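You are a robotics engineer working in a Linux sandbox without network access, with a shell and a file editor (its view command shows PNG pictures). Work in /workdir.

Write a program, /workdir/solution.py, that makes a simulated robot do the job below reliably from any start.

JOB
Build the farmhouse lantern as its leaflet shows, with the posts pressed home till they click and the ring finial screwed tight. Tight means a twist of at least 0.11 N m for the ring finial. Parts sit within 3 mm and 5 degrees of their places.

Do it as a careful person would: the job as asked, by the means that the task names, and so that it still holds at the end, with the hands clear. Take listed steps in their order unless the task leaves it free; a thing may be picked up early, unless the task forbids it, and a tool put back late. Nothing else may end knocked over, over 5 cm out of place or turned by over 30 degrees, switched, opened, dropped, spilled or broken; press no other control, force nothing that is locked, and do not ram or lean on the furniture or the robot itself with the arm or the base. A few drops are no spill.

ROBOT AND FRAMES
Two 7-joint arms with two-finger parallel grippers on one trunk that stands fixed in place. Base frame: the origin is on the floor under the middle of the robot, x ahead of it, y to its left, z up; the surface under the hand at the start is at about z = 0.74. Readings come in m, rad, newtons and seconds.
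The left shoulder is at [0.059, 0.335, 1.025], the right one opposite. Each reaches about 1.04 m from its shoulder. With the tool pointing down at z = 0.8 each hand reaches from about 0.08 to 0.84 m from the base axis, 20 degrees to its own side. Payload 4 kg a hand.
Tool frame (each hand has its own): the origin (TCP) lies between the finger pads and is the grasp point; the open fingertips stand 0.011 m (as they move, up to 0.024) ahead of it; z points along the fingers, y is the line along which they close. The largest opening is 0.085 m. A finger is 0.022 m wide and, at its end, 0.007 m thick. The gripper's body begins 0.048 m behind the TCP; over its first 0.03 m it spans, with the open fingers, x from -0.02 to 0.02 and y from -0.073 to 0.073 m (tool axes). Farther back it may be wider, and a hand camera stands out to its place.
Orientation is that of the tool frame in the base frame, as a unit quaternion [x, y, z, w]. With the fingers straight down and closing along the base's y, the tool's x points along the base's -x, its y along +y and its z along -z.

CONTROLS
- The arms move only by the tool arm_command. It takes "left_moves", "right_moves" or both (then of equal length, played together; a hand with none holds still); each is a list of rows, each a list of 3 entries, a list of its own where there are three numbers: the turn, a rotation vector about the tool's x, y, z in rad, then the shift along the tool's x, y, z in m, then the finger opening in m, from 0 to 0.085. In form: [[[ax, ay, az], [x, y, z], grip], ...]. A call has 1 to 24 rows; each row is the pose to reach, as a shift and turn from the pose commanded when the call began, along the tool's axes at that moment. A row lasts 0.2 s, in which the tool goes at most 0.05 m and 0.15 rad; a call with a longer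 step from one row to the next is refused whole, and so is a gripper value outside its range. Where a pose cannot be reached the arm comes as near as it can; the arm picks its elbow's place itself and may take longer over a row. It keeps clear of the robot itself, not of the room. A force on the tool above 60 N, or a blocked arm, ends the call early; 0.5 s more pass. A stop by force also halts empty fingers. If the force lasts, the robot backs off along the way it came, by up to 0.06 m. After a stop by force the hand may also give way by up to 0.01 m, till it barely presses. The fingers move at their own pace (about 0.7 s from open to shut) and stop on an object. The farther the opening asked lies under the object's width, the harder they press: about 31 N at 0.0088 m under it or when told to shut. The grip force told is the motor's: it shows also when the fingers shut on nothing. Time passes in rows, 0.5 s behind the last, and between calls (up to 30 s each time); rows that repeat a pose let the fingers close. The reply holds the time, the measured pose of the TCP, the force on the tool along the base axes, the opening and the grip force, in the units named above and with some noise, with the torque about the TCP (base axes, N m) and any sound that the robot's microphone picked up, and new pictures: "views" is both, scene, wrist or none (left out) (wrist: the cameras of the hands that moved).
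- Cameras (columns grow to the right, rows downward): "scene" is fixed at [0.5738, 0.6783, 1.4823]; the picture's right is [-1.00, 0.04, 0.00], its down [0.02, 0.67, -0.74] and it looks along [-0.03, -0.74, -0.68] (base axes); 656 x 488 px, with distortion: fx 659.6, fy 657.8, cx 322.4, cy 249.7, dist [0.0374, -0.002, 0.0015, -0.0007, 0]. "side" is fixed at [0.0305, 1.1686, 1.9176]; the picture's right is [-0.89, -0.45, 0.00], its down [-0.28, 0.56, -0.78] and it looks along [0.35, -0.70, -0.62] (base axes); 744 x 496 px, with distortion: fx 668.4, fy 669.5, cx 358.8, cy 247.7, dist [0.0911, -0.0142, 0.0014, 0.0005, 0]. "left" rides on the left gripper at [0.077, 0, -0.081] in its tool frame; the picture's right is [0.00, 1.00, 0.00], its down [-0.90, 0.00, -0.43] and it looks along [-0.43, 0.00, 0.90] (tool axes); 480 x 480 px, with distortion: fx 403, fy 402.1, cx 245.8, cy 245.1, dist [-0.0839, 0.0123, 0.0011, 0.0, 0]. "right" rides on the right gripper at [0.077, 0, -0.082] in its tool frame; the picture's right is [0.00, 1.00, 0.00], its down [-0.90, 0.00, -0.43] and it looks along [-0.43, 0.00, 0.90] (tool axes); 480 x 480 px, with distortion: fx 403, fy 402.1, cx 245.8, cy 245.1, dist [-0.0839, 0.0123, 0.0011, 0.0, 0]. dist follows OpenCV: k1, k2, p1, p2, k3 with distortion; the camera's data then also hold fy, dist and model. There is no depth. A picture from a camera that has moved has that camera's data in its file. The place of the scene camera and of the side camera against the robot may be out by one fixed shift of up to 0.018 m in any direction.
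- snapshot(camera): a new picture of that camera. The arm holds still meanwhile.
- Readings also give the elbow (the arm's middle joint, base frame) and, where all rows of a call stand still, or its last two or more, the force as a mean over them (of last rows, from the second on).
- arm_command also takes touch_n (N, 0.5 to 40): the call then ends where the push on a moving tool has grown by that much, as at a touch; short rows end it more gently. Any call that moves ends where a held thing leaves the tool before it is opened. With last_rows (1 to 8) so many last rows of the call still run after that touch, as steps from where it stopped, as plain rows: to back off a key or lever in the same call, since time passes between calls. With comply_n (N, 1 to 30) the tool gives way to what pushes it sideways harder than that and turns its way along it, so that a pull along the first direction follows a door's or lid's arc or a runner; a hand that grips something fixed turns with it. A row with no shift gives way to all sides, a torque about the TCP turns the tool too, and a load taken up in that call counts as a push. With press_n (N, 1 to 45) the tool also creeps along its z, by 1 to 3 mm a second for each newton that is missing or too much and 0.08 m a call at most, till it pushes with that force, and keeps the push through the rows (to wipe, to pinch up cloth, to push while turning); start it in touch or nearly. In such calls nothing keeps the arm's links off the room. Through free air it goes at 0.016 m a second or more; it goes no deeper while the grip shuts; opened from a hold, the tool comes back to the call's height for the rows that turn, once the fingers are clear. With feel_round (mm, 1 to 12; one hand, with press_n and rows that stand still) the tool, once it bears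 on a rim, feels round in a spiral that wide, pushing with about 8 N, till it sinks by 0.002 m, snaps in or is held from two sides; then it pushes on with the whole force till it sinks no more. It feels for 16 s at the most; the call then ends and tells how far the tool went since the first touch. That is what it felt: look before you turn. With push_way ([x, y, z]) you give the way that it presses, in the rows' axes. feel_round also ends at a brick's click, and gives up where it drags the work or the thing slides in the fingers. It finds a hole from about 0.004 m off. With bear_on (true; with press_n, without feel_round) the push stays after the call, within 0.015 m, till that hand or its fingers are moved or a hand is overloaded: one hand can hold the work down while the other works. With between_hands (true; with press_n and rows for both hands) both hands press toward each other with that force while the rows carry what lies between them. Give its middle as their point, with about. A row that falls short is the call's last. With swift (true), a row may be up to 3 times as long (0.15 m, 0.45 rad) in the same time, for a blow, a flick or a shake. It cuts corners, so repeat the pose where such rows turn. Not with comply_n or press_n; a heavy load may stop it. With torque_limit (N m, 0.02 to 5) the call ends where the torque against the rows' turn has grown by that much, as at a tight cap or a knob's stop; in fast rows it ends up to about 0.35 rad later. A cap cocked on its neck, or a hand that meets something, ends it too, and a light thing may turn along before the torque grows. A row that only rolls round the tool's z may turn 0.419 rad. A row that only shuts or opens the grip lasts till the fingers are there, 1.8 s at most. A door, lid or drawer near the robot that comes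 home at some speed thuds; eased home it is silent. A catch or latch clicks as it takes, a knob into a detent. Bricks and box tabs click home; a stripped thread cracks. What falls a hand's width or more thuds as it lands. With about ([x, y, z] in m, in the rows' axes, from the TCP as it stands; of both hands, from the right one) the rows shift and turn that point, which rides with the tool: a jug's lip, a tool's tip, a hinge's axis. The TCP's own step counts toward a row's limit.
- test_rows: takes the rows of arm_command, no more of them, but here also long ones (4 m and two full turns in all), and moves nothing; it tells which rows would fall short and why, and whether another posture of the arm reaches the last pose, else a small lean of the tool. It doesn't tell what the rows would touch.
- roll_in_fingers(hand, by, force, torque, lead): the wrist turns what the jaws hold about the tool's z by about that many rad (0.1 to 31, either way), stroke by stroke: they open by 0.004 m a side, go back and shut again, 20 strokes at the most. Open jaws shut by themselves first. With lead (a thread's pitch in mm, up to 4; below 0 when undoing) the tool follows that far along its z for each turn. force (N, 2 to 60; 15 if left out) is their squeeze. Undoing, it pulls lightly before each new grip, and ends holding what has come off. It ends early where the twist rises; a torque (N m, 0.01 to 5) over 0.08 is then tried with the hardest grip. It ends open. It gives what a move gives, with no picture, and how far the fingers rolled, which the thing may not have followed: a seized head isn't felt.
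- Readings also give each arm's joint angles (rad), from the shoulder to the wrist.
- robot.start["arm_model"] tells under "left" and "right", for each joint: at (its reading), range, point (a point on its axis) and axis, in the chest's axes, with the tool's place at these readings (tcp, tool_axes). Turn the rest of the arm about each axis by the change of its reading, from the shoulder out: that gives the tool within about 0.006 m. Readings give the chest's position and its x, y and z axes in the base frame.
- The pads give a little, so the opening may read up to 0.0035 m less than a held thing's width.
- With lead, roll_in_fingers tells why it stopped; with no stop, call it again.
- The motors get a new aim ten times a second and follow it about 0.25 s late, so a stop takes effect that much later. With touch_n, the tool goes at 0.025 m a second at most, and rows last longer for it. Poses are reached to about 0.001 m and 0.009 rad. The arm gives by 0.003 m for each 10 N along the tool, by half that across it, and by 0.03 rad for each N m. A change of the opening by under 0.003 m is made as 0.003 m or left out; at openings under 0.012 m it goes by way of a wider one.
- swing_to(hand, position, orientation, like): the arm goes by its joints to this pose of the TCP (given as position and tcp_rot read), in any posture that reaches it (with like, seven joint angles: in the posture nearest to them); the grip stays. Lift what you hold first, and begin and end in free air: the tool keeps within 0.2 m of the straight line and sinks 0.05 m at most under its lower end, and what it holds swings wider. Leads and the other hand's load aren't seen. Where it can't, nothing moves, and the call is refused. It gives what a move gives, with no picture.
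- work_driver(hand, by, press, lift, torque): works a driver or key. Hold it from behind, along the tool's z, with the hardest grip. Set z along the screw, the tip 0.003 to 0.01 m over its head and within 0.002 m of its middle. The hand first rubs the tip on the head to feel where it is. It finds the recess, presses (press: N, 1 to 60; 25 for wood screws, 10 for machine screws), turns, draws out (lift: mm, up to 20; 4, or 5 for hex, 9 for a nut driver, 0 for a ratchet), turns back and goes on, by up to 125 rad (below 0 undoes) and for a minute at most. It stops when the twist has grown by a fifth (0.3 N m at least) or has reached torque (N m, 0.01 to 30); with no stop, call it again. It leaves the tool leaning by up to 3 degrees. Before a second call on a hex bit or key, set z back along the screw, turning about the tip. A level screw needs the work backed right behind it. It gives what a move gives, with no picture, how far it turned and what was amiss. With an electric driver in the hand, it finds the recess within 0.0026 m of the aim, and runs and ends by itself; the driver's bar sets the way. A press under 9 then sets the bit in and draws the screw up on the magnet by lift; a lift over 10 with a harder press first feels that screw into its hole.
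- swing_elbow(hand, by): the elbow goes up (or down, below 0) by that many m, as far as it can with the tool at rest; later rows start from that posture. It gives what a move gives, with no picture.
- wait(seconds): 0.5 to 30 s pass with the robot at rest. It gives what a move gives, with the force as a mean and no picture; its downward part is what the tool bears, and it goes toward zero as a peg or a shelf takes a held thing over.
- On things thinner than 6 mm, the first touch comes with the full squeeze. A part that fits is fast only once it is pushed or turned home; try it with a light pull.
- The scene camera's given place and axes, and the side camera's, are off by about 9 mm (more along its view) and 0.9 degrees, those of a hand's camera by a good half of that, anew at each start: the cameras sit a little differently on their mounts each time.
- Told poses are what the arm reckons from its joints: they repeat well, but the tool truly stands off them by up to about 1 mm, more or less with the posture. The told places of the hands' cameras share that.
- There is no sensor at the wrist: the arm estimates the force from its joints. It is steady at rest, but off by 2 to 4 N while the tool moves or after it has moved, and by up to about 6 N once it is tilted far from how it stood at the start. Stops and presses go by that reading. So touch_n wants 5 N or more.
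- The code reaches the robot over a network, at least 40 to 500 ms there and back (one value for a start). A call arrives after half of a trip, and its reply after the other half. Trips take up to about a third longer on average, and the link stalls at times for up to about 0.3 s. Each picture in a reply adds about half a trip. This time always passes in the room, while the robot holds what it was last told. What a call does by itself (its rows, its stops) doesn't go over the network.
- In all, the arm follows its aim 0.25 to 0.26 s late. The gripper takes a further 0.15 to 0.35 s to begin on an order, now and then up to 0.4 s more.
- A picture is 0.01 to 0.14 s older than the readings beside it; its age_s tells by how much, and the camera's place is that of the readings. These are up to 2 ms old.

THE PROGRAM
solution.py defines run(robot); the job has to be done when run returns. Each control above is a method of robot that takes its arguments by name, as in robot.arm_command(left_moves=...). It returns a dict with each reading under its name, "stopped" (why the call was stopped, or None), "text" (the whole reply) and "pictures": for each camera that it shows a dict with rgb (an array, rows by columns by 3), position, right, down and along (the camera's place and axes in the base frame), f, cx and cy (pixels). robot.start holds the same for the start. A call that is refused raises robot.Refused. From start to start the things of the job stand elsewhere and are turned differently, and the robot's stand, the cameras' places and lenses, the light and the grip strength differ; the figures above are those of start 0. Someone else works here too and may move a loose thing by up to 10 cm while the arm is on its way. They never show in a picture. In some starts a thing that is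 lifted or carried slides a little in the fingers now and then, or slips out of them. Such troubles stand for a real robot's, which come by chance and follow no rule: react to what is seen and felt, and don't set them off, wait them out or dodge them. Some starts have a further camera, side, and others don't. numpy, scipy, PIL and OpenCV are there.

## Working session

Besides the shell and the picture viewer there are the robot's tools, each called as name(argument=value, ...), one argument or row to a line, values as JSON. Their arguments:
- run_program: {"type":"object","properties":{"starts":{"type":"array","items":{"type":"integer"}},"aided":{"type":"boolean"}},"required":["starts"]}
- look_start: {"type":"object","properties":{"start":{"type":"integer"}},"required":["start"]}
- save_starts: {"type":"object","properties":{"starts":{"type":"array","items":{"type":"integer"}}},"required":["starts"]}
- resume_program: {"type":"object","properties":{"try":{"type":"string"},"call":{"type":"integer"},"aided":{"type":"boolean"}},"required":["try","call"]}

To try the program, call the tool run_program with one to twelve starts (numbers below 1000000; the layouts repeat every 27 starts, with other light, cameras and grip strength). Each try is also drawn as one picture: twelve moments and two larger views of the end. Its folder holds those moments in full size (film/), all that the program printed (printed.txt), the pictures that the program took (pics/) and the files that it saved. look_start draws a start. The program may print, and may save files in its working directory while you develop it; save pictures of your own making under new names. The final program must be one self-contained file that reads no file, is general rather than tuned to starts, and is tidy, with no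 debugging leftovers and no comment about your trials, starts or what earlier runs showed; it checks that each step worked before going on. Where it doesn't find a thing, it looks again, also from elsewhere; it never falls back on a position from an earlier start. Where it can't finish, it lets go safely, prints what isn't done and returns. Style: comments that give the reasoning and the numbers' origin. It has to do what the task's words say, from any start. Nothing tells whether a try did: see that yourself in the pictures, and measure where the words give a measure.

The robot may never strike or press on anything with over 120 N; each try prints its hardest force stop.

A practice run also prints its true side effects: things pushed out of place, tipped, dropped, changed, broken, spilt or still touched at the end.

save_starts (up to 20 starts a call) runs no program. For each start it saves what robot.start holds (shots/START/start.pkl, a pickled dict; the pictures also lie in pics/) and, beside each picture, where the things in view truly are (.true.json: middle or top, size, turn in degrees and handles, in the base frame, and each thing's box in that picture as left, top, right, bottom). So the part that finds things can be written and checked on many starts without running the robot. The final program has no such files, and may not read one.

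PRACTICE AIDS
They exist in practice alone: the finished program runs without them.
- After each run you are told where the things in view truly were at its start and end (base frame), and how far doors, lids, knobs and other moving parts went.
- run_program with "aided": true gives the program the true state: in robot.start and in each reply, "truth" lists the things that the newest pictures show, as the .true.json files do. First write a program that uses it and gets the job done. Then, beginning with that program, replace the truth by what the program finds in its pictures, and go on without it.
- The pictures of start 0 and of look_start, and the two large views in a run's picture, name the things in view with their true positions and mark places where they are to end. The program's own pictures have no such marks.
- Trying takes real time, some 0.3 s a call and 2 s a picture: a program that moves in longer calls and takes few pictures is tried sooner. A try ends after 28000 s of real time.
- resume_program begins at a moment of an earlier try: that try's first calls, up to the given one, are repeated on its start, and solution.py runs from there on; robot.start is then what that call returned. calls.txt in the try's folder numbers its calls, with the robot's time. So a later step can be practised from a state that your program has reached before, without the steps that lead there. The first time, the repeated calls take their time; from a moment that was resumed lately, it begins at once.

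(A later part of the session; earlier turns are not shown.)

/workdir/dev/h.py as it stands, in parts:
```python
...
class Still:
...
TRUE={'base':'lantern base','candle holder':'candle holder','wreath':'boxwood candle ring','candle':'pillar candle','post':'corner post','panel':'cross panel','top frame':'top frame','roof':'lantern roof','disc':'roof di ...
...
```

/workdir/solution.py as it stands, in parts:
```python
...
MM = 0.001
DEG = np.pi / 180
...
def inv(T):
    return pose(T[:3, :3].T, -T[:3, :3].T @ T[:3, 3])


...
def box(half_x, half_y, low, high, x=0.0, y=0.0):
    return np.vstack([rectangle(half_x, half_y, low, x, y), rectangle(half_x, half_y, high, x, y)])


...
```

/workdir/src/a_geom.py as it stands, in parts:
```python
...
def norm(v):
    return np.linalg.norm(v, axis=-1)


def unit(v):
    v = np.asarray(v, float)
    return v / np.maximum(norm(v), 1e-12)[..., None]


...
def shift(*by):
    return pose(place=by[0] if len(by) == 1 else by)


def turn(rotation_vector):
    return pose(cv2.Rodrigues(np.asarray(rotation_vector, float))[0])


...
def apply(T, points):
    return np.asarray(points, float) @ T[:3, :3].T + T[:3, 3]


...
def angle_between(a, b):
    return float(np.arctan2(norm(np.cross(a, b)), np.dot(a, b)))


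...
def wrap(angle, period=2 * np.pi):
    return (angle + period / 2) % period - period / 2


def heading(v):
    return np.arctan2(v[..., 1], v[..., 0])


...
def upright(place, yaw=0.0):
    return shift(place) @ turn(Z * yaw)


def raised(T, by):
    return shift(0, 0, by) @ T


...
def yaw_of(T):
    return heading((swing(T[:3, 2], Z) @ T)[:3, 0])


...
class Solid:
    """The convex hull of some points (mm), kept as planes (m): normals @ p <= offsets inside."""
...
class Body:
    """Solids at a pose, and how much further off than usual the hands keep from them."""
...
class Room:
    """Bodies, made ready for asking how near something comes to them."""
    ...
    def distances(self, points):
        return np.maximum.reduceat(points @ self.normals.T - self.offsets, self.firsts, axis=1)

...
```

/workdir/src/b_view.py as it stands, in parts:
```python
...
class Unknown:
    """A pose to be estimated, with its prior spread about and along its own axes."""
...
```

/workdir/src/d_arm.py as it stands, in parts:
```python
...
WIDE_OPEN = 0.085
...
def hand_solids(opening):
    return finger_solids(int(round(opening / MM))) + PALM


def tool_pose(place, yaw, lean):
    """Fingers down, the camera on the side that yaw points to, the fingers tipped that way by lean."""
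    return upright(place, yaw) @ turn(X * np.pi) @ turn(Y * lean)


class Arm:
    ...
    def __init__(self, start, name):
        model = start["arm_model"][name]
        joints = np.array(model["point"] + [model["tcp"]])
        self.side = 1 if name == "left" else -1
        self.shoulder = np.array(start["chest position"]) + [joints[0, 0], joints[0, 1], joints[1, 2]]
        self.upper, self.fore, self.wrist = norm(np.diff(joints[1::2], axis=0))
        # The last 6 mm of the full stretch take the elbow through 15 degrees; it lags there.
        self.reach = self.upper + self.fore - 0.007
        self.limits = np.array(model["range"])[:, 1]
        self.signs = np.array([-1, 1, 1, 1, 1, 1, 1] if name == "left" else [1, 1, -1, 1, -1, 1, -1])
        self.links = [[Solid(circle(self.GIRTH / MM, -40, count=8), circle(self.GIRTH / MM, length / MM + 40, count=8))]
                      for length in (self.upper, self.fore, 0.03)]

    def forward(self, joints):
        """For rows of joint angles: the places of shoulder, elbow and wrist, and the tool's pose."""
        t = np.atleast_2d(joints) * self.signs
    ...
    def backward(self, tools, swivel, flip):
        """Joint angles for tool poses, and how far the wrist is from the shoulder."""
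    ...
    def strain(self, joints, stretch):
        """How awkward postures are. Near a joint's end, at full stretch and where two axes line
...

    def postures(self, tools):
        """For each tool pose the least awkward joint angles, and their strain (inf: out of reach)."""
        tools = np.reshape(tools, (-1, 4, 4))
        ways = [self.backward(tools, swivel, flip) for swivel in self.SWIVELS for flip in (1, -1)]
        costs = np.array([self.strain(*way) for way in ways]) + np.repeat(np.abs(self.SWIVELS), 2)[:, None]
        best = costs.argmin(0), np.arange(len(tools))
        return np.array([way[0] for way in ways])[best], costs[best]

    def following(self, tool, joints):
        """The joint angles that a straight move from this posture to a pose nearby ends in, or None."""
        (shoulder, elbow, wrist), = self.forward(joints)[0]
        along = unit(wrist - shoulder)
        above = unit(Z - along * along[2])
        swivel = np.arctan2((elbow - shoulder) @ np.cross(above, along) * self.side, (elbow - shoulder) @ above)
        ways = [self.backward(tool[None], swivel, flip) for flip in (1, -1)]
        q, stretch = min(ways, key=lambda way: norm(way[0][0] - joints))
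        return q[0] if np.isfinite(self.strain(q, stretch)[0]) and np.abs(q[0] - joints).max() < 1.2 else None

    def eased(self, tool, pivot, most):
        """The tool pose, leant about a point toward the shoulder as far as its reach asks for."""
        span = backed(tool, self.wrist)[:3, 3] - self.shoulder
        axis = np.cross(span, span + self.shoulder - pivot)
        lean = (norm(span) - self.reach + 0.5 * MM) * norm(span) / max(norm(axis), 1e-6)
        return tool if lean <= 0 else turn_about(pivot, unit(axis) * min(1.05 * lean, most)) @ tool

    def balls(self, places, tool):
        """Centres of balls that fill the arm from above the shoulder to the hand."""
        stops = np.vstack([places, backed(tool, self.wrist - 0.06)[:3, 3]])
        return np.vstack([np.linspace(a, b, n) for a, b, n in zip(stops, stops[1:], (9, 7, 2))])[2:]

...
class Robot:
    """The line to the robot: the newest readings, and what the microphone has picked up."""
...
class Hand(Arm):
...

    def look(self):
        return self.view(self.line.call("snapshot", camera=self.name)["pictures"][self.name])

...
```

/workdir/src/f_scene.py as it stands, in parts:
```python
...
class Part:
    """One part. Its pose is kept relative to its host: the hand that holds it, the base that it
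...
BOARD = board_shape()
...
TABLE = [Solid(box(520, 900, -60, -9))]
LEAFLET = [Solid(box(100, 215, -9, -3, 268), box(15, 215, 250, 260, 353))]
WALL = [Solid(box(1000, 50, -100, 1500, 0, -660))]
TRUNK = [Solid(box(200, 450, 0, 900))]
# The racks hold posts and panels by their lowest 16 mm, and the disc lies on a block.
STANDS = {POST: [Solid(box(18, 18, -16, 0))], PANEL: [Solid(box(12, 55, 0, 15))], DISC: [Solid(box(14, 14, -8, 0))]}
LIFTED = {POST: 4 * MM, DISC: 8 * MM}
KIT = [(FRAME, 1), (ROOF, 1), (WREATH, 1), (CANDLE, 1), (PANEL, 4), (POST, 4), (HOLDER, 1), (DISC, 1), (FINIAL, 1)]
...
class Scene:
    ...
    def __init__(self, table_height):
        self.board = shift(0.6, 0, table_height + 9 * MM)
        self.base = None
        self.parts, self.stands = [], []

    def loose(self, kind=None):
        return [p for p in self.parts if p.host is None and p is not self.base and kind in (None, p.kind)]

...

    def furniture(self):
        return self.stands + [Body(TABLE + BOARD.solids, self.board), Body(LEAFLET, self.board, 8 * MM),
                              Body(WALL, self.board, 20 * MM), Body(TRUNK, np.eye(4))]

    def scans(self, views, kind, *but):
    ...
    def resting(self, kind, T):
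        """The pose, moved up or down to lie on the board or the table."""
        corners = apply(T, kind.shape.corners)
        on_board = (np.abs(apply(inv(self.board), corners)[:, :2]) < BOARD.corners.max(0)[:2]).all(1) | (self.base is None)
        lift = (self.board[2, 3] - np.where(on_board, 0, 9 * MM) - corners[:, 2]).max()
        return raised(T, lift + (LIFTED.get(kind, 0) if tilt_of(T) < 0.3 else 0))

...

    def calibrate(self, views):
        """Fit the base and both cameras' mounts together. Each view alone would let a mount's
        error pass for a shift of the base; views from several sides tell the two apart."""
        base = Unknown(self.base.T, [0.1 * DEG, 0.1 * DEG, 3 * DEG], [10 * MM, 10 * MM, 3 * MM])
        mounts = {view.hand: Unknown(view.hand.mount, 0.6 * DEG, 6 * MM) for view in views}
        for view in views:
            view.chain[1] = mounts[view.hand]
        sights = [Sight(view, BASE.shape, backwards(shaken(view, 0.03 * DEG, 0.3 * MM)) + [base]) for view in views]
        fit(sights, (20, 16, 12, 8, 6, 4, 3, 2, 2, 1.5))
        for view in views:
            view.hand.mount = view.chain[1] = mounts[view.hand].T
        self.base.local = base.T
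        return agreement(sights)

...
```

```bash
cd /workdir; df -h . | tail -1; du -sh runs; ls runs/016_start103; ls runs/016_start103/pics | head -8; head -12 runs/016_start103/calls.txt | cut -c1-200; python3 -c "
import pickle
S=pickle.load(open('runs/016_start103/shots.pkl','rb'))
n,c,st,r=S[3]
print(r['text'][:600]); print({k:(v if k!='rgb' else v.shape) for k,v in r['pictures'][c].items()}); print(st.keys()); print(st['text'][:1500]); print(S[0][2].keys())
"
```

```text
/dev/vda        252G  2.0G   80G   3% /
447M	runs
calls.txt
film
film.png
pics
printed.txt
shots.pkl
solution.py
000_left.json
000_left.png
000_right.json
000_right.png
000_scene.json
000_scene.png
000_side.json
000_side.png
1 3.1 s arm_command
2 7.4 s swing_to
3 7.5 s snapshot
4 12.3 s swing_to
5 12.3 s snapshot
6 16.6 s arm_command
7 16.6 s snapshot
8 21.3 s arm_command
9 22.3 s arm_command
10 22.3 s snapshot
11 25.2 s arm_command
12 25.3 s snapshot
taken
{'position': array([ 0.6227, -0.0995,  1.2008]), 'right': array([-0.0027, -1.    , -0.0026]), 'down': array([-1.    ,  0.0027,  0.0092]), 'along': array([-0.0092,  0.0027, -1.    ]), 'f': 403.0, 'cx': 245.8, 'cy': 245.1, 'fy': 402.1, 'dist': array([-0.0839,  0.0123,  0.0011,  0.    ,  0.    ]), 'model': 'radial', 'age_s': 0.049, 'rgb': (480, 480, 3)}
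dict_keys(['stopped', 'text', 't', 'left_position', 'left_tcp_rot', 'left_force', 'left_moment', 'left_opening', 'left_gripper_force', 'left_joint angles', 'left_elbow', 'right_position', 'right_tcp_rot', 'right_force', 'right_moment', 'right_opening', 'right_gripper_force', 'right_joint angles', 'right_elbow', 'chest position', 'chest axes', 'truth', 'pictures'])
t: 12.3
left_position: [0.5883, 0.2503, 1.0944]
left_tcp_rot: [0.977, 0.001, 0.215, -0.002]
left_force: [0.0, 1.2, -0.7]
left_moment: [-0.19, -0.33, -0.37]
left_opening: 0.0852
left_gripper_force: 0.2
left_joint angles: [0.206, 0.234, 0.012, 1.524, 0.099, 0.96, -0.236]
left_elbow: [0.1569, 0.315, 1.434]
right_position: [0.5887, -0.0999, 1.0937]
right_tcp_rot: [0.976, -0.001, 0.216, 0.0]
right_force: [0.8, 1.7, -1.0]
right_moment: [-0.3, -0.05, -0.09]
right_opening: 0.0852
right_gripper_force: 0.1
right_joint angles: [0.529, 0.36, 0.01, 1.353, 0.237, 1.056, -0.6]
right_elbow: [0.191, -0.26, 1.419]
chest position: [0.0, -0.0001, 1.025]
chest axes: [[1.0, 0.0, 0.0], [0.0, 1.0, 0.0], [0.0, 0.0, 1.0]]
dict_keys(['stopped', 'text', 't', 'left_position', 'left_tcp_rot', 'left_force', 'left_moment', 'left_opening', 'left_gripper_force', 'left_joint angles', 'left_elbow', 'right_position', 'right_tcp_rot', 'right_force', 'right_moment', 'right_opening', 'right_gripper_force', 'right_joint angles', 'right_elbow', 'chest position', 'chest axes', 'truth', 'pictures', 'arm_model'])
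```

```bash
cd /workdir; python3 - <<'E'
import re
p='src/d_arm.py'; s=open(p).read()
a=s.index('    def postures(self, tools):'); b=s.index('    def following(self')
s=s[:a]+'''    def postures(self, tools):
        """For rows of tool poses that lie on a short way each: the least awkward joint angles that
        follow the way, and their strain (inf: out of reach)."""
        count, stops = tools.shape[:2]
        ways = [self.backward(tools.reshape(-1, 4, 4), swivel, flip) for swivel in self.SWIVELS for flip in (1, -1)]
        joints = np.array([way[0] for way in ways]).reshape(-1, count, stops, 7)
        costs = np.array([self.strain(*way) for way in ways]).reshape(-1, count, stops).max(2)
        costs = np.where(np.ptp(joints, axis=2).max(2) < 1, costs, np.inf) + np.repeat(np.abs(self.SWIVELS), 2)[:, None]
        best = costs.argmin(0), np.arange(count)
        return joints[best], costs[best]

'''+s[b:]
a=s.index('    def eased(self'); b=s.index('    def balls(self')
s=s[:a]+'''    def eased(self, tools, pivots, most):
        """Tool poses, leant about points toward the shoulder as far as the arm's reach asks for."""
        wrists = tools[..., :3, 3] - tools[..., :3, 2] * self.wrist
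        span = wrists - self.shoulder
        axis = np.cross(span, wrists - pivots)
        lean = np.clip(1.08 * (norm(span) - self.reach + 0.5 * MM) * norm(span) / np.maximum(norm(axis), 1e-6), 0, most)
        R = Rotation.from_rotvec((unit(axis) * lean[..., None]).reshape(-1, 3)).as_matrix().reshape(tools.shape[:-2] + (3, 3))
        leant = tools.copy()
        leant[..., :3, 3] -= pivots
        leant[..., :3, :] = R @ leant[..., :3, :]
        leant[..., :3, 3] += pivots
        return leant

'''+s[b:]
s=s.replace('''    def look(self):''','''    def aimed(self, target, distance, yaw, lean):
        """The tool pose from which the camera looks straight at a point."""
        T = tool_pose((0, 0, 0), yaw, lean)
        return shift(target - apply(T @ self.mount, distance * Z)) @ T

    def look(self):''')
open(p,'w').write(s)
E
cat > src/g_plan.py <<'E'


# ------------------------------------------------------------------------------------------
# Choosing ways and grasps
# ------------------------------------------------------------------------------------------

CLEAR = 25 * MM   # swings begin and end this far from everything: the arm's model is good to 6 mm


class Way:
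    """A straight way from a tight place into the clear, and the least gap of the hand along it."""

    def __init__(self, tools, joints, gap):
        self.tools, self.joints, self.gap = tools, joints, gap


class Space:
    """The room as one hand finds it, with a given opening and perhaps a load (solids, and their
    pose in the tool's frame)."""

    LEVERS = np.array([1.0, 1.0, 0.75, 0.75, 0.45, 0.45, 0.15])   # how far a joint's radian moves things

    def __init__(self, hand, room, opening, load=None):
        self.hand, self.room, self.solids, self.load = hand, room, hand_solids(opening), load

    def gaps(self, tool, places, enough=CLEAR):
        """The gap of the robot's own parts, and that of the load too. The arm keeps 15 mm more."""
        arm = self.room.distances(self.hand.balls(places, tool)).min() - self.hand.GIRTH - 15 * MM
        own = self.room.gap(self.solids, tool, min(arm, enough))
        return own, self.room.gap(self.load.solids, tool @ self.load.T, own) if self.load else own

    def gap(self, tool, joints):
        return self.gaps(tool, self.hand.forward(joints)[0][0])[1]

    def way_out(self, tool, joints, direction, pivot=None, least=0.0, worst=0.0):
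        """The way along a direction till all is clear, at least so far. None if the arm can't
        follow it or the hand's gap falls under worst."""
        steps = np.arange(0, 0.3, 8 * MM)[:, None] * direction
        tools = np.array([shift(step) @ tool for step in steps])
        tools = self.hand.eased(tools, steps + (tool[:3, 3] if pivot is None else pivot), 25 * DEG)
        tightest = CLEAR
        for k, T in enumerate(tools):
            joints = self.hand.following(T, joints)
            if joints is None:
                return None
            own, both = self.gaps(T, self.hand.forward(joints)[0][0])
            tightest = min(tightest, own)
            if tightest < worst:
                return None
            if both >= CLEAR and norm(steps[k]) >= least:
                return Way(list(tools[:k + 1]), joints, tightest)
        return None

    def free(self, start, goal, margin):
        """Whether a swing is clear, and direct enough for swing_to to make it as one."""
        places, tools = self.hand.forward(np.linspace(start, goal, int(np.abs(goal - start) @ self.LEVERS / 0.01) + 2))
        path = tools[:, :3, 3]
        chord = path[-1] - path[0]
        nearest = path[0] + np.clip((path - path[0]) @ chord / (chord @ chord + 1e-9), 0, 1)[:, None] * chord
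        if norm(path - nearest).max() > 0.16 or path[:, 2].min() < min(path[0, 2], path[-1, 2]) - 0.035:
            return False
        # Nothing on the hand moves faster than the corners of a box round it and its load.
        corners = np.einsum("nij,kj->nki", tools[:, :3, :3], box(0.1, 0.1, -0.3, 0.15)) + path[:, None]
        gone = np.r_[0, np.cumsum(norm(np.diff(corners, axis=0)).max(1))]
        k = 0
        while k < len(tools):
            gap = self.gaps(tools[k], places[k], 0.07)[1]
            if gap < margin:
                return False
            k = max(k + 1, np.searchsorted(gone, gone[k] + gap - margin + 6 * MM) - 1)
        return True

    def route(self, start, goal):
        """The postures to swing through, by way of raised and drawn-in ones where need be, or None."""
        margin = min([15 * MM] + [self.gap(self.hand.forward(q)[1][0], q) - 5 * MM for q in (start, goal)])
        lifts = [(0, -up, 0, bend, 0, 0, 0) for up, bend in ((0.15, 0.08), (0.35, 0.1), (0.6, 0.2), (0.5, 0.6))]
        stops = [start, goal, self.hand.parked] + [q + lift for q in (start, (start + goal) / 2, goal) for lift in lifts]
        stops = stops[:2] + [q for q in stops[2:] if (np.abs(q) < self.hand.limits - 0.05).all()]

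        def effort(i, j):
            return (i != j) * (1 + np.abs(stops[i] - stops[j]).max())

        queue, reached = [(0.0, 0.0, [0])], set()
        while queue:
            _, spent, path = heapq.heappop(queue)
            here = path[-1]
            if here in reached or (here and not self.free(stops[path[-2]], stops[here], margin)):
                continue
            if here == 1:
                return [stops[k] for k in path[1:]]
            reached.add(here)
            for k in set(range(len(stops))) - reached:
                heapq.heappush(queue, (spent + effort(here, k) + effort(k, 1), spent + effort(here, k), path + [k]))
        return None


class Stance:
    """A hand at a part: the part's pose T (turned to suit the grasp), the opening of the empty
    fingers, the way back along them, and the way up with the part."""

    def __init__(self, T, opening, back, up, cost):
        self.T, self.opening, self.back, self.up, self.cost = T, opening, back, up, cost


class Site:
    """A place where a hand is to take or leave a part, which is to go straight up or down for so far."""

    SLACKS = ((10 * MM, 0.0), (6 * MM, 0.3), (3.5 * MM, 1.0))   # between pad and part, and the cost of so little

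    def __init__(self, hand, kind, grasps, T, straight, bodies):
        self.hand, self.kind, self.grasps, self.poses = hand, kind, grasps, T @ kind.spins
        self.without, self.within = Room(bodies), Room(bodies + [Body(kind.shape.solids, T)])
        self.pivot = apply(T, kind.feet.mean(0))
        ends = self.poses[None] @ np.array([grasp.T for grasp in grasps])[:, None]
        # Up to 3 degrees of lean fit into the play of a rack or a groove.
        self.tools = ends
        ways = hand.eased(np.stack([ends, raised(ends, straight)], 2), self.pivot + np.outer([0, straight], Z), 3 * DEG)
        joints, strains = hand.postures(ways.reshape(-1, 2, 4, 4))
        self.joints = joints[:, 0].reshape(len(grasps), -1, 7)
        self.strains = strains.reshape(len(grasps), -1) + 200 * np.abs(ways - np.stack([ends, raised(ends, straight)], 2)).max((2, 3, 4))
        self.chosen = {}

    def appraise(self, g, s):
        grasp, tool, joints = self.grasps[g], self.tools[g, s], self.joints[g, s]
        load = Body(self.kind.shape.solids, inv(grasp.T))
        if Space(self.hand, self.without, grasp.width).gap(tool, joints) < 0.8 * MM:
            return None
        options = []
        for slack, cost in self.SLACKS:
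            opening = min(grasp.width + 2 * slack, WIDE_OPEN)
            gap = Space(self.hand, self.within, opening).gap(tool, joints)
            options += [(cost + tightness(gap), opening)] * bool(gap > 0.8 * MM)
        for cost, opening in sorted(options):
            back = Space(self.hand, self.within, opening).way_out(tool, joints, -tool[:3, 2], least=70 * MM, worst=0.8 * MM)
            if back:
                up = Space(self.hand, self.without, grasp.width, load).way_out(tool, joints, Z, self.pivot, worst=0.8 * MM)
                return up and Stance(self.poses[s], opening, back, up, self.strains[g, s] + cost + tightness(up.gap))
        return None

    def best(self, g):
        """The best stance for a grasp. A stance never costs less than its strain, which ends the search."""
        if g not in self.chosen:
            best = None
            for s in np.argsort(self.strains[g]):
                if self.strains[g, s] >= (best.cost - 0.1 if best else np.inf):
                    break
                stance = self.appraise(g, s)
                if stance and (best is None or stance.cost < best.cost):
                    best = stance
            self.chosen[g] = best
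        return self.chosen[g]


def tightness(gap):
    """Poses of parts are good to about 1 mm, so gaps begin to matter at 4 mm."""
    return (max(4 * MM - gap, 0) / (2 * MM)) ** 2


class Plan:
    """Which hand takes which part how, and how it leaves it."""

    def __init__(self, hand, part, grasp, take, leave):
        self.hand, self.part, self.grasp, self.take, self.leave = hand, part, grasp, take, leave
        self.cost = grasp.cost + take.cost + leave.cost


def best_plan(scene, hands, parts, goals, straight):
    """The cheapest plan to bring one of these parts to one of these poses, or None."""
    kind, choices = parts[0].kind, []
    for hand in hands:
        ends = [Site(hand, kind, kind.grasps, goal, straight, scene.obstacles(*parts[:len(parts) == 1])) for goal in goals]
        for part in parts:
            origin = Site(hand, kind, kind.grasps, part.T, 20 * MM, scene.obstacles(part))
            choices += [(grasp.cost + origin.strains[g].min() + end.strains[g].min(), g, part, origin, end)
                        for end in ends for g, grasp in enumerate(kind.grasps)]
    best = None
    for bound, g, part, origin, end in sorted(choices, key=lambda choice: choice[0]):
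        if bound >= (best.cost - 0.2 if best else np.inf):
            break
        if origin.best(g) and end.best(g):
            plan = Plan(origin.hand, part, kind.grasps[g], origin.best(g), end.best(g))
            best = plan if best is None or plan.cost < best.cost else best
    return best
E
python3 - <<'E'
p='/workdir/src/d_arm.py'; s=open(p).read()
s=s.replace('''                      for length in (self.upper, self.fore, 0.03)]
''','''                      for length in (self.upper, self.fore, 0.03)]
        # Out of the other hand's way, and above all that can stand on the table.
        self.parked = self.postures(tool_pose((0.40, self.side * 0.33, 1.13), 0, 15 * DEG)[None, None])[0][0, 0]
''')
open(p,'w').write(s)
p='/workdir/src/f_scene.py'; s=open(p).read()
s=s.replace('''    def furniture(self):
        return self.stands + [Body(TABLE + BOARD.solids, self.board), Body(LEAFLET, self.board, 8 * MM),
                              Body(WALL, self.board, 20 * MM), Body(TRUNK, np.eye(4))]
''','''    def obstacles(self, *but):
        """All that a hand has to keep off. While a part is missing it may be anywhere on the table."""
        return ([Body(p.kind.shape.solids, p.T, 2 * MM if p.host is None else 0) for p in self.parts if p not in but]
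                + [Body(TABLE + BOARD.solids, self.board), Body(LEAFLET, self.board, 8 * MM), Body(WALL, self.board, 20 * MM),
                   Body(TRUNK, np.eye(4))] + self.stands + [Body(UNSEEN, self.board)] * self.wary)
''')
s=s.replace('''TRUNK = [Solid(box(200, 450, 0, 900))]
''','''TRUNK = [Solid(box(200, 450, 0, 900))]
UNSEEN = [Solid(box(330, 700, 0, 160))]   # as high as a post in its rack
''')
s=s.replace('''        self.parts, self.stands = [], []
''','''        self.parts, self.stands = [], []
        self.wary = True
''')
s=s.replace('''        base = Unknown(self.base.T, [0.1 * DEG, 0.1 * DEG, 3 * DEG], [10 * MM, 10 * MM, 3 * MM])''',
'''        base = Unknown(self.levelled(self.base.T), [0.05 * DEG, 0.05 * DEG, 3 * DEG], [10 * MM, 10 * MM, 3 * MM])''')
s=s.replace('''    def calibrate(self, views):''','''    def levelled(self, T):
        """A pose of the base, set flat on the board, with its x axis the one that points ahead."""
        return upright([*T[:2, 3], self.board[2, 3] + 24 * MM], wrap(yaw_of(T), np.pi / 2))

    def calibrate(self, views):''')
open(p,'w').write(s)
E
cat > dev/lay.py <<'E'
exec(open('/workdir/dev/h.py').read())
LAY=pickle.load(open('/workdir/dev/layouts.pkl','rb'))
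KINDS={k.name:k for k in (BASE,HOLDER,WREATH,CANDLE,POST,PANEL,FRAME,ROOF,DISC,FINIAL)}
def world(k):
    """A scene from the true places (tilts other than the finial's are left out)."""
    L=LAY[k];sc=Scene(0.74);sc.wary=False
    B=np.array(L['lantern base'][0]['centre']);sc.board=shift(B[0]+0.02,B[1],0.749)
    sc.base=Part(BASE,shift(B[0],B[1],0.773));sc.parts.append(sc.base)
    for kind,n in KIT:
        for i in range(n):
            t=L[TRUE[kind.name]][min(i,len(L[TRUE[kind.name]])-1)]
            if kind is POST: T=shift(B[0]-0.085+0.065*i,B[1]+0.19,0.765)
            elif kind is PANEL: T=shift(B[0]-0.085+0.065*i,B[1]+0.32,0.749)
            else:
                rest=kind.rests[1] if t['tilt']>60 else np.eye(4)
                T=upright(t['centre'],t['yaw']*DEG)@rest@shift(-kind.shape.middle)
                if t['tilt']>60 or t['tilt']<1: T=sc.resting(kind,T)
            sc.parts.append(Part(kind,T))
            if kind in STANDS: sc.stands.append(Body(STANDS[kind],T))
    return sc
def desc(T):
    return f"lean {angle_between(T[:3,2],-Z)/DEG:.0f} camyaw {heading(T[:3,0])/DEG:.0f}"
START=pickle.load(open('/workdir/shots/0/start.pkl','rb'))
E
cat > dev/p1.py <<'E'
exec(open('/workdir/dev/lay.py').read())
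line=Robot(Still(START))
for k in eval(sys.argv[1]):
    sc=world(k);B=sc.base.T;print('layout',k,B[:3,3])
    steps=[(HOLDER,shift(0,0,-.012)),(WREATH,shift(0,0,0)),(CANDLE,shift(0,0,-.0085))]+[(POST,shift(x*MM,y*MM,0)) for x,y in CORNERS]+[(PANEL,turn(Z*a*np.pi/2)@shift(.052,0,0)) for a in (0,3,1,2)]+[(FRAME,shift(0,0,.13)),(ROOF,shift(0,0,.134)),(DISC,shift(0,0,.1993))]
    for kind,off in steps:
        t=time.time()
        p=best_plan(sc,line.hands,sc.loose(kind),[raised(B@off,kind.early)],kind.entry+3*MM-kind.early)
        if p is None: print('  ',kind.name,'NO PLAN',round(time.time()-t,1));part=sc.loose(kind)[0]
        else:
            part=p.part
            if len(sys.argv)>2 or p.cost>6 or time.time()-t>5: print(f"   {kind.name:13s} {p.hand.name:5s} cost {p.cost:.1f} ({p.grasp.cost:.1f} {p.take.cost:.1f} {p.leave.cost:.1f}) x {part.T[0,3]:.2f} take {desc(p.take.back.tools[0])} o {p.take.opening*1000:.0f} gap {min(p.take.back.gap,p.take.up.gap)*1000:.1f} | leave {desc(p.leave.back.tools[0])} o {p.leave.opening*1000:.0f} gap {min(p.leave.back.gap,p.leave.up.gap)*1000:.1f} up {len(p.leave.up.tools)*8} t {time.time()-t:.1f}")
        part.local=off;part.host=sc.base
E
python3 dev/p1.py "[0,21]" v
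```

```text
layout 0 [ 0.66  -0.065  0.773]
   candle holder right cost 0.5 (0.5 0.0 0.0) x 0.53 take lean 0 camyaw 6 o 74 gap 10.0 | leave lean 0 camyaw 30 o 74 gap 4.0 up 48 t 1.0
   wreath        right cost 0.6 (0.0 0.0 0.6) x 0.68 take lean 0 camyaw -15 o 38 gap 4.0 | leave lean 0 camyaw -0 o 38 gap 2.5 up 40 t 3.8
   candle        right cost 0.3 (0.3 0.0 0.0) x 0.79 take lean 14 camyaw 10 o 67 gap 10.0 | leave lean 14 camyaw 30 o 67 gap 10.0 up 56 t 0.2
   post          right cost 0.4 (0.3 0.1 0.0) x 0.58 take lean 14 camyaw -0 o 40 gap 9.9 | leave lean 14 camyaw -0 o 40 gap 9.9 up 56 t 0.2
   post          right cost 0.7 (0.3 0.4 0.0) x 0.64 take lean 14 camyaw -0 o 40 gap 9.9 | leave lean 14 camyaw -0 o 40 gap 9.9 up 56 t 0.2
   post          left  cost 0.1 (0.1 0.0 0.0) x 0.71 take lean 7 camyaw -0 o 40 gap 10.0 | leave lean 7 camyaw -0 o 40 gap 10.0 up 56 t 0.1
   post          left  cost 0.4 (0.3 0.0 0.1) x 0.77 take lean 14 camyaw -0 o 40 gap 9.9 | leave lean 14 camyaw -0 o 40 gap 9.9 up 56 t 0.1
   panel         right cost 3.2 (1.4 0.1 1.6) x 0.58 take lean 30 camyaw 90 o 26 gap 10.0 | leave lean 30 camyaw 90 o 26 gap 9.9 up 184 t 0.2
   panel         left  cost 2.3 (1.4 0.8 0.1) x 0.71 take lean 30 camyaw -90 o 26 gap 10.0 | leave lean 30 camyaw -0 o 26 gap 9.9 up 216 t 0.2
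   panel         left  cost 1.1 (0.3 0.5 0.3) x 0.64 take lean 14 camyaw -90 o 26 gap 10.0 | leave lean 14 camyaw -0 o 26 gap 10.0 up 216 t 0.2
   panel         left  cost 4.7 (0.8 3.8 0.2) x 0.77 take lean 22 camyaw -90 o 26 gap 9.4 | leave lean 22 camyaw -90 o 26 gap 10.0 up 216 t 0.2
   top frame     right cost 1.0 (0.3 0.7 0.0) x 0.83 take lean 14 camyaw -7 o 48 gap 2.9 | leave lean 14 camyaw -0 o 48 gap 9.0 up 88 t 0.3
   roof          right cost 0.2 (0.1 0.0 0.1) x 0.56 take lean 7 camyaw 15 o 52 gap 8.4 | leave lean 7 camyaw -0 o 52 gap 8.4 up 72 t 0.2
   disc          right cost 0.2 (0.1 0.0 0.1) x 0.56 take lean 7 camyaw 15 o 70 gap 4.4 | leave lean 7 camyaw 15 o 70 gap 4.4 up 56 t 0.5
layout 21 [ 0.61  -0.015  0.773]
   candle holder right cost 0.5 (0.5 0.0 0.0) x 0.52 take lean 0 camyaw -0 o 74 gap 4.2 | leave lean 0 camyaw 30 o 74 gap 4.0 up 48 t 1.8
   wreath        right cost 0.6 (0.0 0.0 0.6) x 0.65 take lean 0 camyaw -6 o 38 gap 4.0 | leave lean 0 camyaw -0 o 38 gap 2.5 up 40 t 3.4
   candle        right cost 0.1 (0.1 0.0 0.0) x 0.76 take lean 7 camyaw 4 o 67 gap 10.0 | leave lean 7 camyaw 30 o 67 gap 10.0 up 56 t 0.2
   post          left  cost 0.1 (0.1 0.0 0.0) x 0.59 take lean 7 camyaw 0 o 40 gap 10.0 | leave lean 7 camyaw 0 o 40 gap 10.0 up 56 t 0.2
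   post          right cost 0.2 (0.1 0.1 0.0) x 0.53 take lean 7 camyaw 90 o 40 gap 10.0 | leave lean 7 camyaw -0 o 40 gap 10.0 up 56 t 0.1
   post          left  cost 0.1 (0.0 0.0 0.0) x 0.66 take lean 0 camyaw -0 o 40 gap 9.9 | leave lean 0 camyaw -0 o 40 gap 9.9 up 56 t 0.1
   post          left  cost 0.2 (0.1 0.0 0.0) x 0.72 take lean 7 camyaw -0 o 40 gap 10.0 | leave lean 7 camyaw -0 o 40 gap 10.0 up 56 t 0.1
   panel         right cost 2.0 (1.4 0.1 0.4) x 0.53 take lean 30 camyaw 90 o 26 gap 10.0 | leave lean 30 camyaw 90 o 26 gap 9.9 up 184 t 0.2
   panel         left  cost 1.0 (0.3 0.5 0.2) x 0.72 take lean 14 camyaw -90 o 26 gap 10.0 | leave lean 14 camyaw -0 o 26 gap 10.0 up 216 t 0.2
   panel         left  cost 0.6 (0.1 0.4 0.1) x 0.66 take lean 7 camyaw -90 o 26 gap 10.0 | leave lean 7 camyaw -0 o 26 gap 10.0 up 216 t 0.2
   panel         left  cost 0.7 (0.1 0.4 0.2) x 0.59 take lean 7 camyaw -90 o 26 gap 10.0 | leave lean 7 camyaw -90 o 26 gap 10.0 up 216 t 0.7
   top frame     right cost 0.1 (0.1 0.0 0.0) x 0.74 take lean 7 camyaw 19 o 48 gap 8.8 | leave lean 7 camyaw -0 o 48 gap 9.0 up 88 t 0.1
   roof          right cost 0.2 (0.0 0.0 0.2) x 0.50 take lean 0 camyaw 25 o 52 gap 10.0 | leave lean 0 camyaw 0 o 52 gap 10.0 up 72 t 0.1
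   disc          right cost 0.2 (0.1 0.0 0.1) x 0.51 take lean 7 camyaw 15 o 70 gap 4.4 | leave lean 7 camyaw 15 o 70 gap 4.4 up 56 t 0.5
```

```bash
cd /workdir; (python3 dev/p1.py "range(0,14)" > tmp/p_a.txt &  python3 dev/p1.py "range(14,27)" > tmp/p_b.txt; wait); cat tmp/p_a.txt tmp/p_b.txt | awk '/^layout/{l=$0;next}{print l " |" $0}' | cut -c1-220
```

```text
layout 1 [ 0.66  -0.015  0.773] |   panel         left  cost 6.2 (0.3 5.6 0.3) x 0.77 take lean 14 camyaw -90 o 26 gap 8.9 | leave lean 14 camyaw -90 o 26 gap 10.0 up 216 t 0.2
layout 5 [ 0.66  -0.015  0.773] |   panel         left  cost 6.2 (0.3 5.6 0.3) x 0.77 take lean 14 camyaw -90 o 26 gap 8.9 | leave lean 14 camyaw -90 o 26 gap 10.0 up 216 t 0.2
layout 12 [ 0.66  -0.015  0.773] |   panel         left  cost 6.2 (0.3 5.6 0.3) x 0.77 take lean 14 camyaw -90 o 26 gap 8.9 | leave lean 14 camyaw -90 o 26 gap 10.0 up 216 t 0.2Traceback (most recent call last):
  File "/workdir/dev/p1.py", line 4, in <module>
    sc=world(k);B=sc.base.T;print('layout',k,B[:3,3])
  File "<string>", line 7, in world
KeyError: 'lantern base'
```

```bash
cd /workdir; python3 - <<'E'
import pickle
L=pickle.load(open('dev/layouts.pkl','rb'))
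for k,v in L.items():
    if len(v)<10: print(k,list(v), [ (n,t[0]['centre']) for n,t in v.items() if n in('roof disc',)])
E
```

```text
(no output)
```

```bash
cd /workdir; cat tmp/p_a.txt tmp/p_b.txt | grep -c layout;  python3 - <<'E'
import pickle
L=pickle.load(open('dev/layouts.pkl','rb'))
for k,v in L.items():
    need=['boxwood candle ring','candle holder','corner post','cross panel','lantern base','lantern roof','pillar candle','ring finial','roof disc','top frame']
    m=[n for n in need if n not in v]
    if m: print(k,m,list(v))
E
tail -3 tmp/p_a.txt tmp/p_b.txt
```

```text
15
15 ['lantern base'] ['boxwood candle ring', 'candle holder', 'corner post', 'cross panel', 'lantern project board', 'lantern roof', 'pillar candle', 'ring finial', 'roof disc', 'top frame']tail: option used in invalid context -- 3
```

```bash
cd /workdir; sed -i "s|B=np.array(L\['lantern base'\]\[0\]\['centre'\]);|B=np.array(L['roof disc'][0]['centre'])+[0.105,-0.118,0];|" dev/lay.py; (python3 dev/p1.py "range(14,21)" > tmp/p_a.txt &  python3 dev/p1.py "range(21,27)" > tmp/p_b.txt; wait); cat tmp/p_a.txt tmp/p_b.txt | awk '/^layout/{l=$0;next}{print l " |" $0}' | cut -c1-220
```

```text
layout 24 [0.61  0.035 0.773] |   wreath        right cost 0.6 (0.0 0.0 0.6) x 0.61 take lean 0 camyaw 29 o 38 gap 4.0 | leave lean 0 camyaw 60 o 38 gap 2.5 up 40 t 6.3
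```

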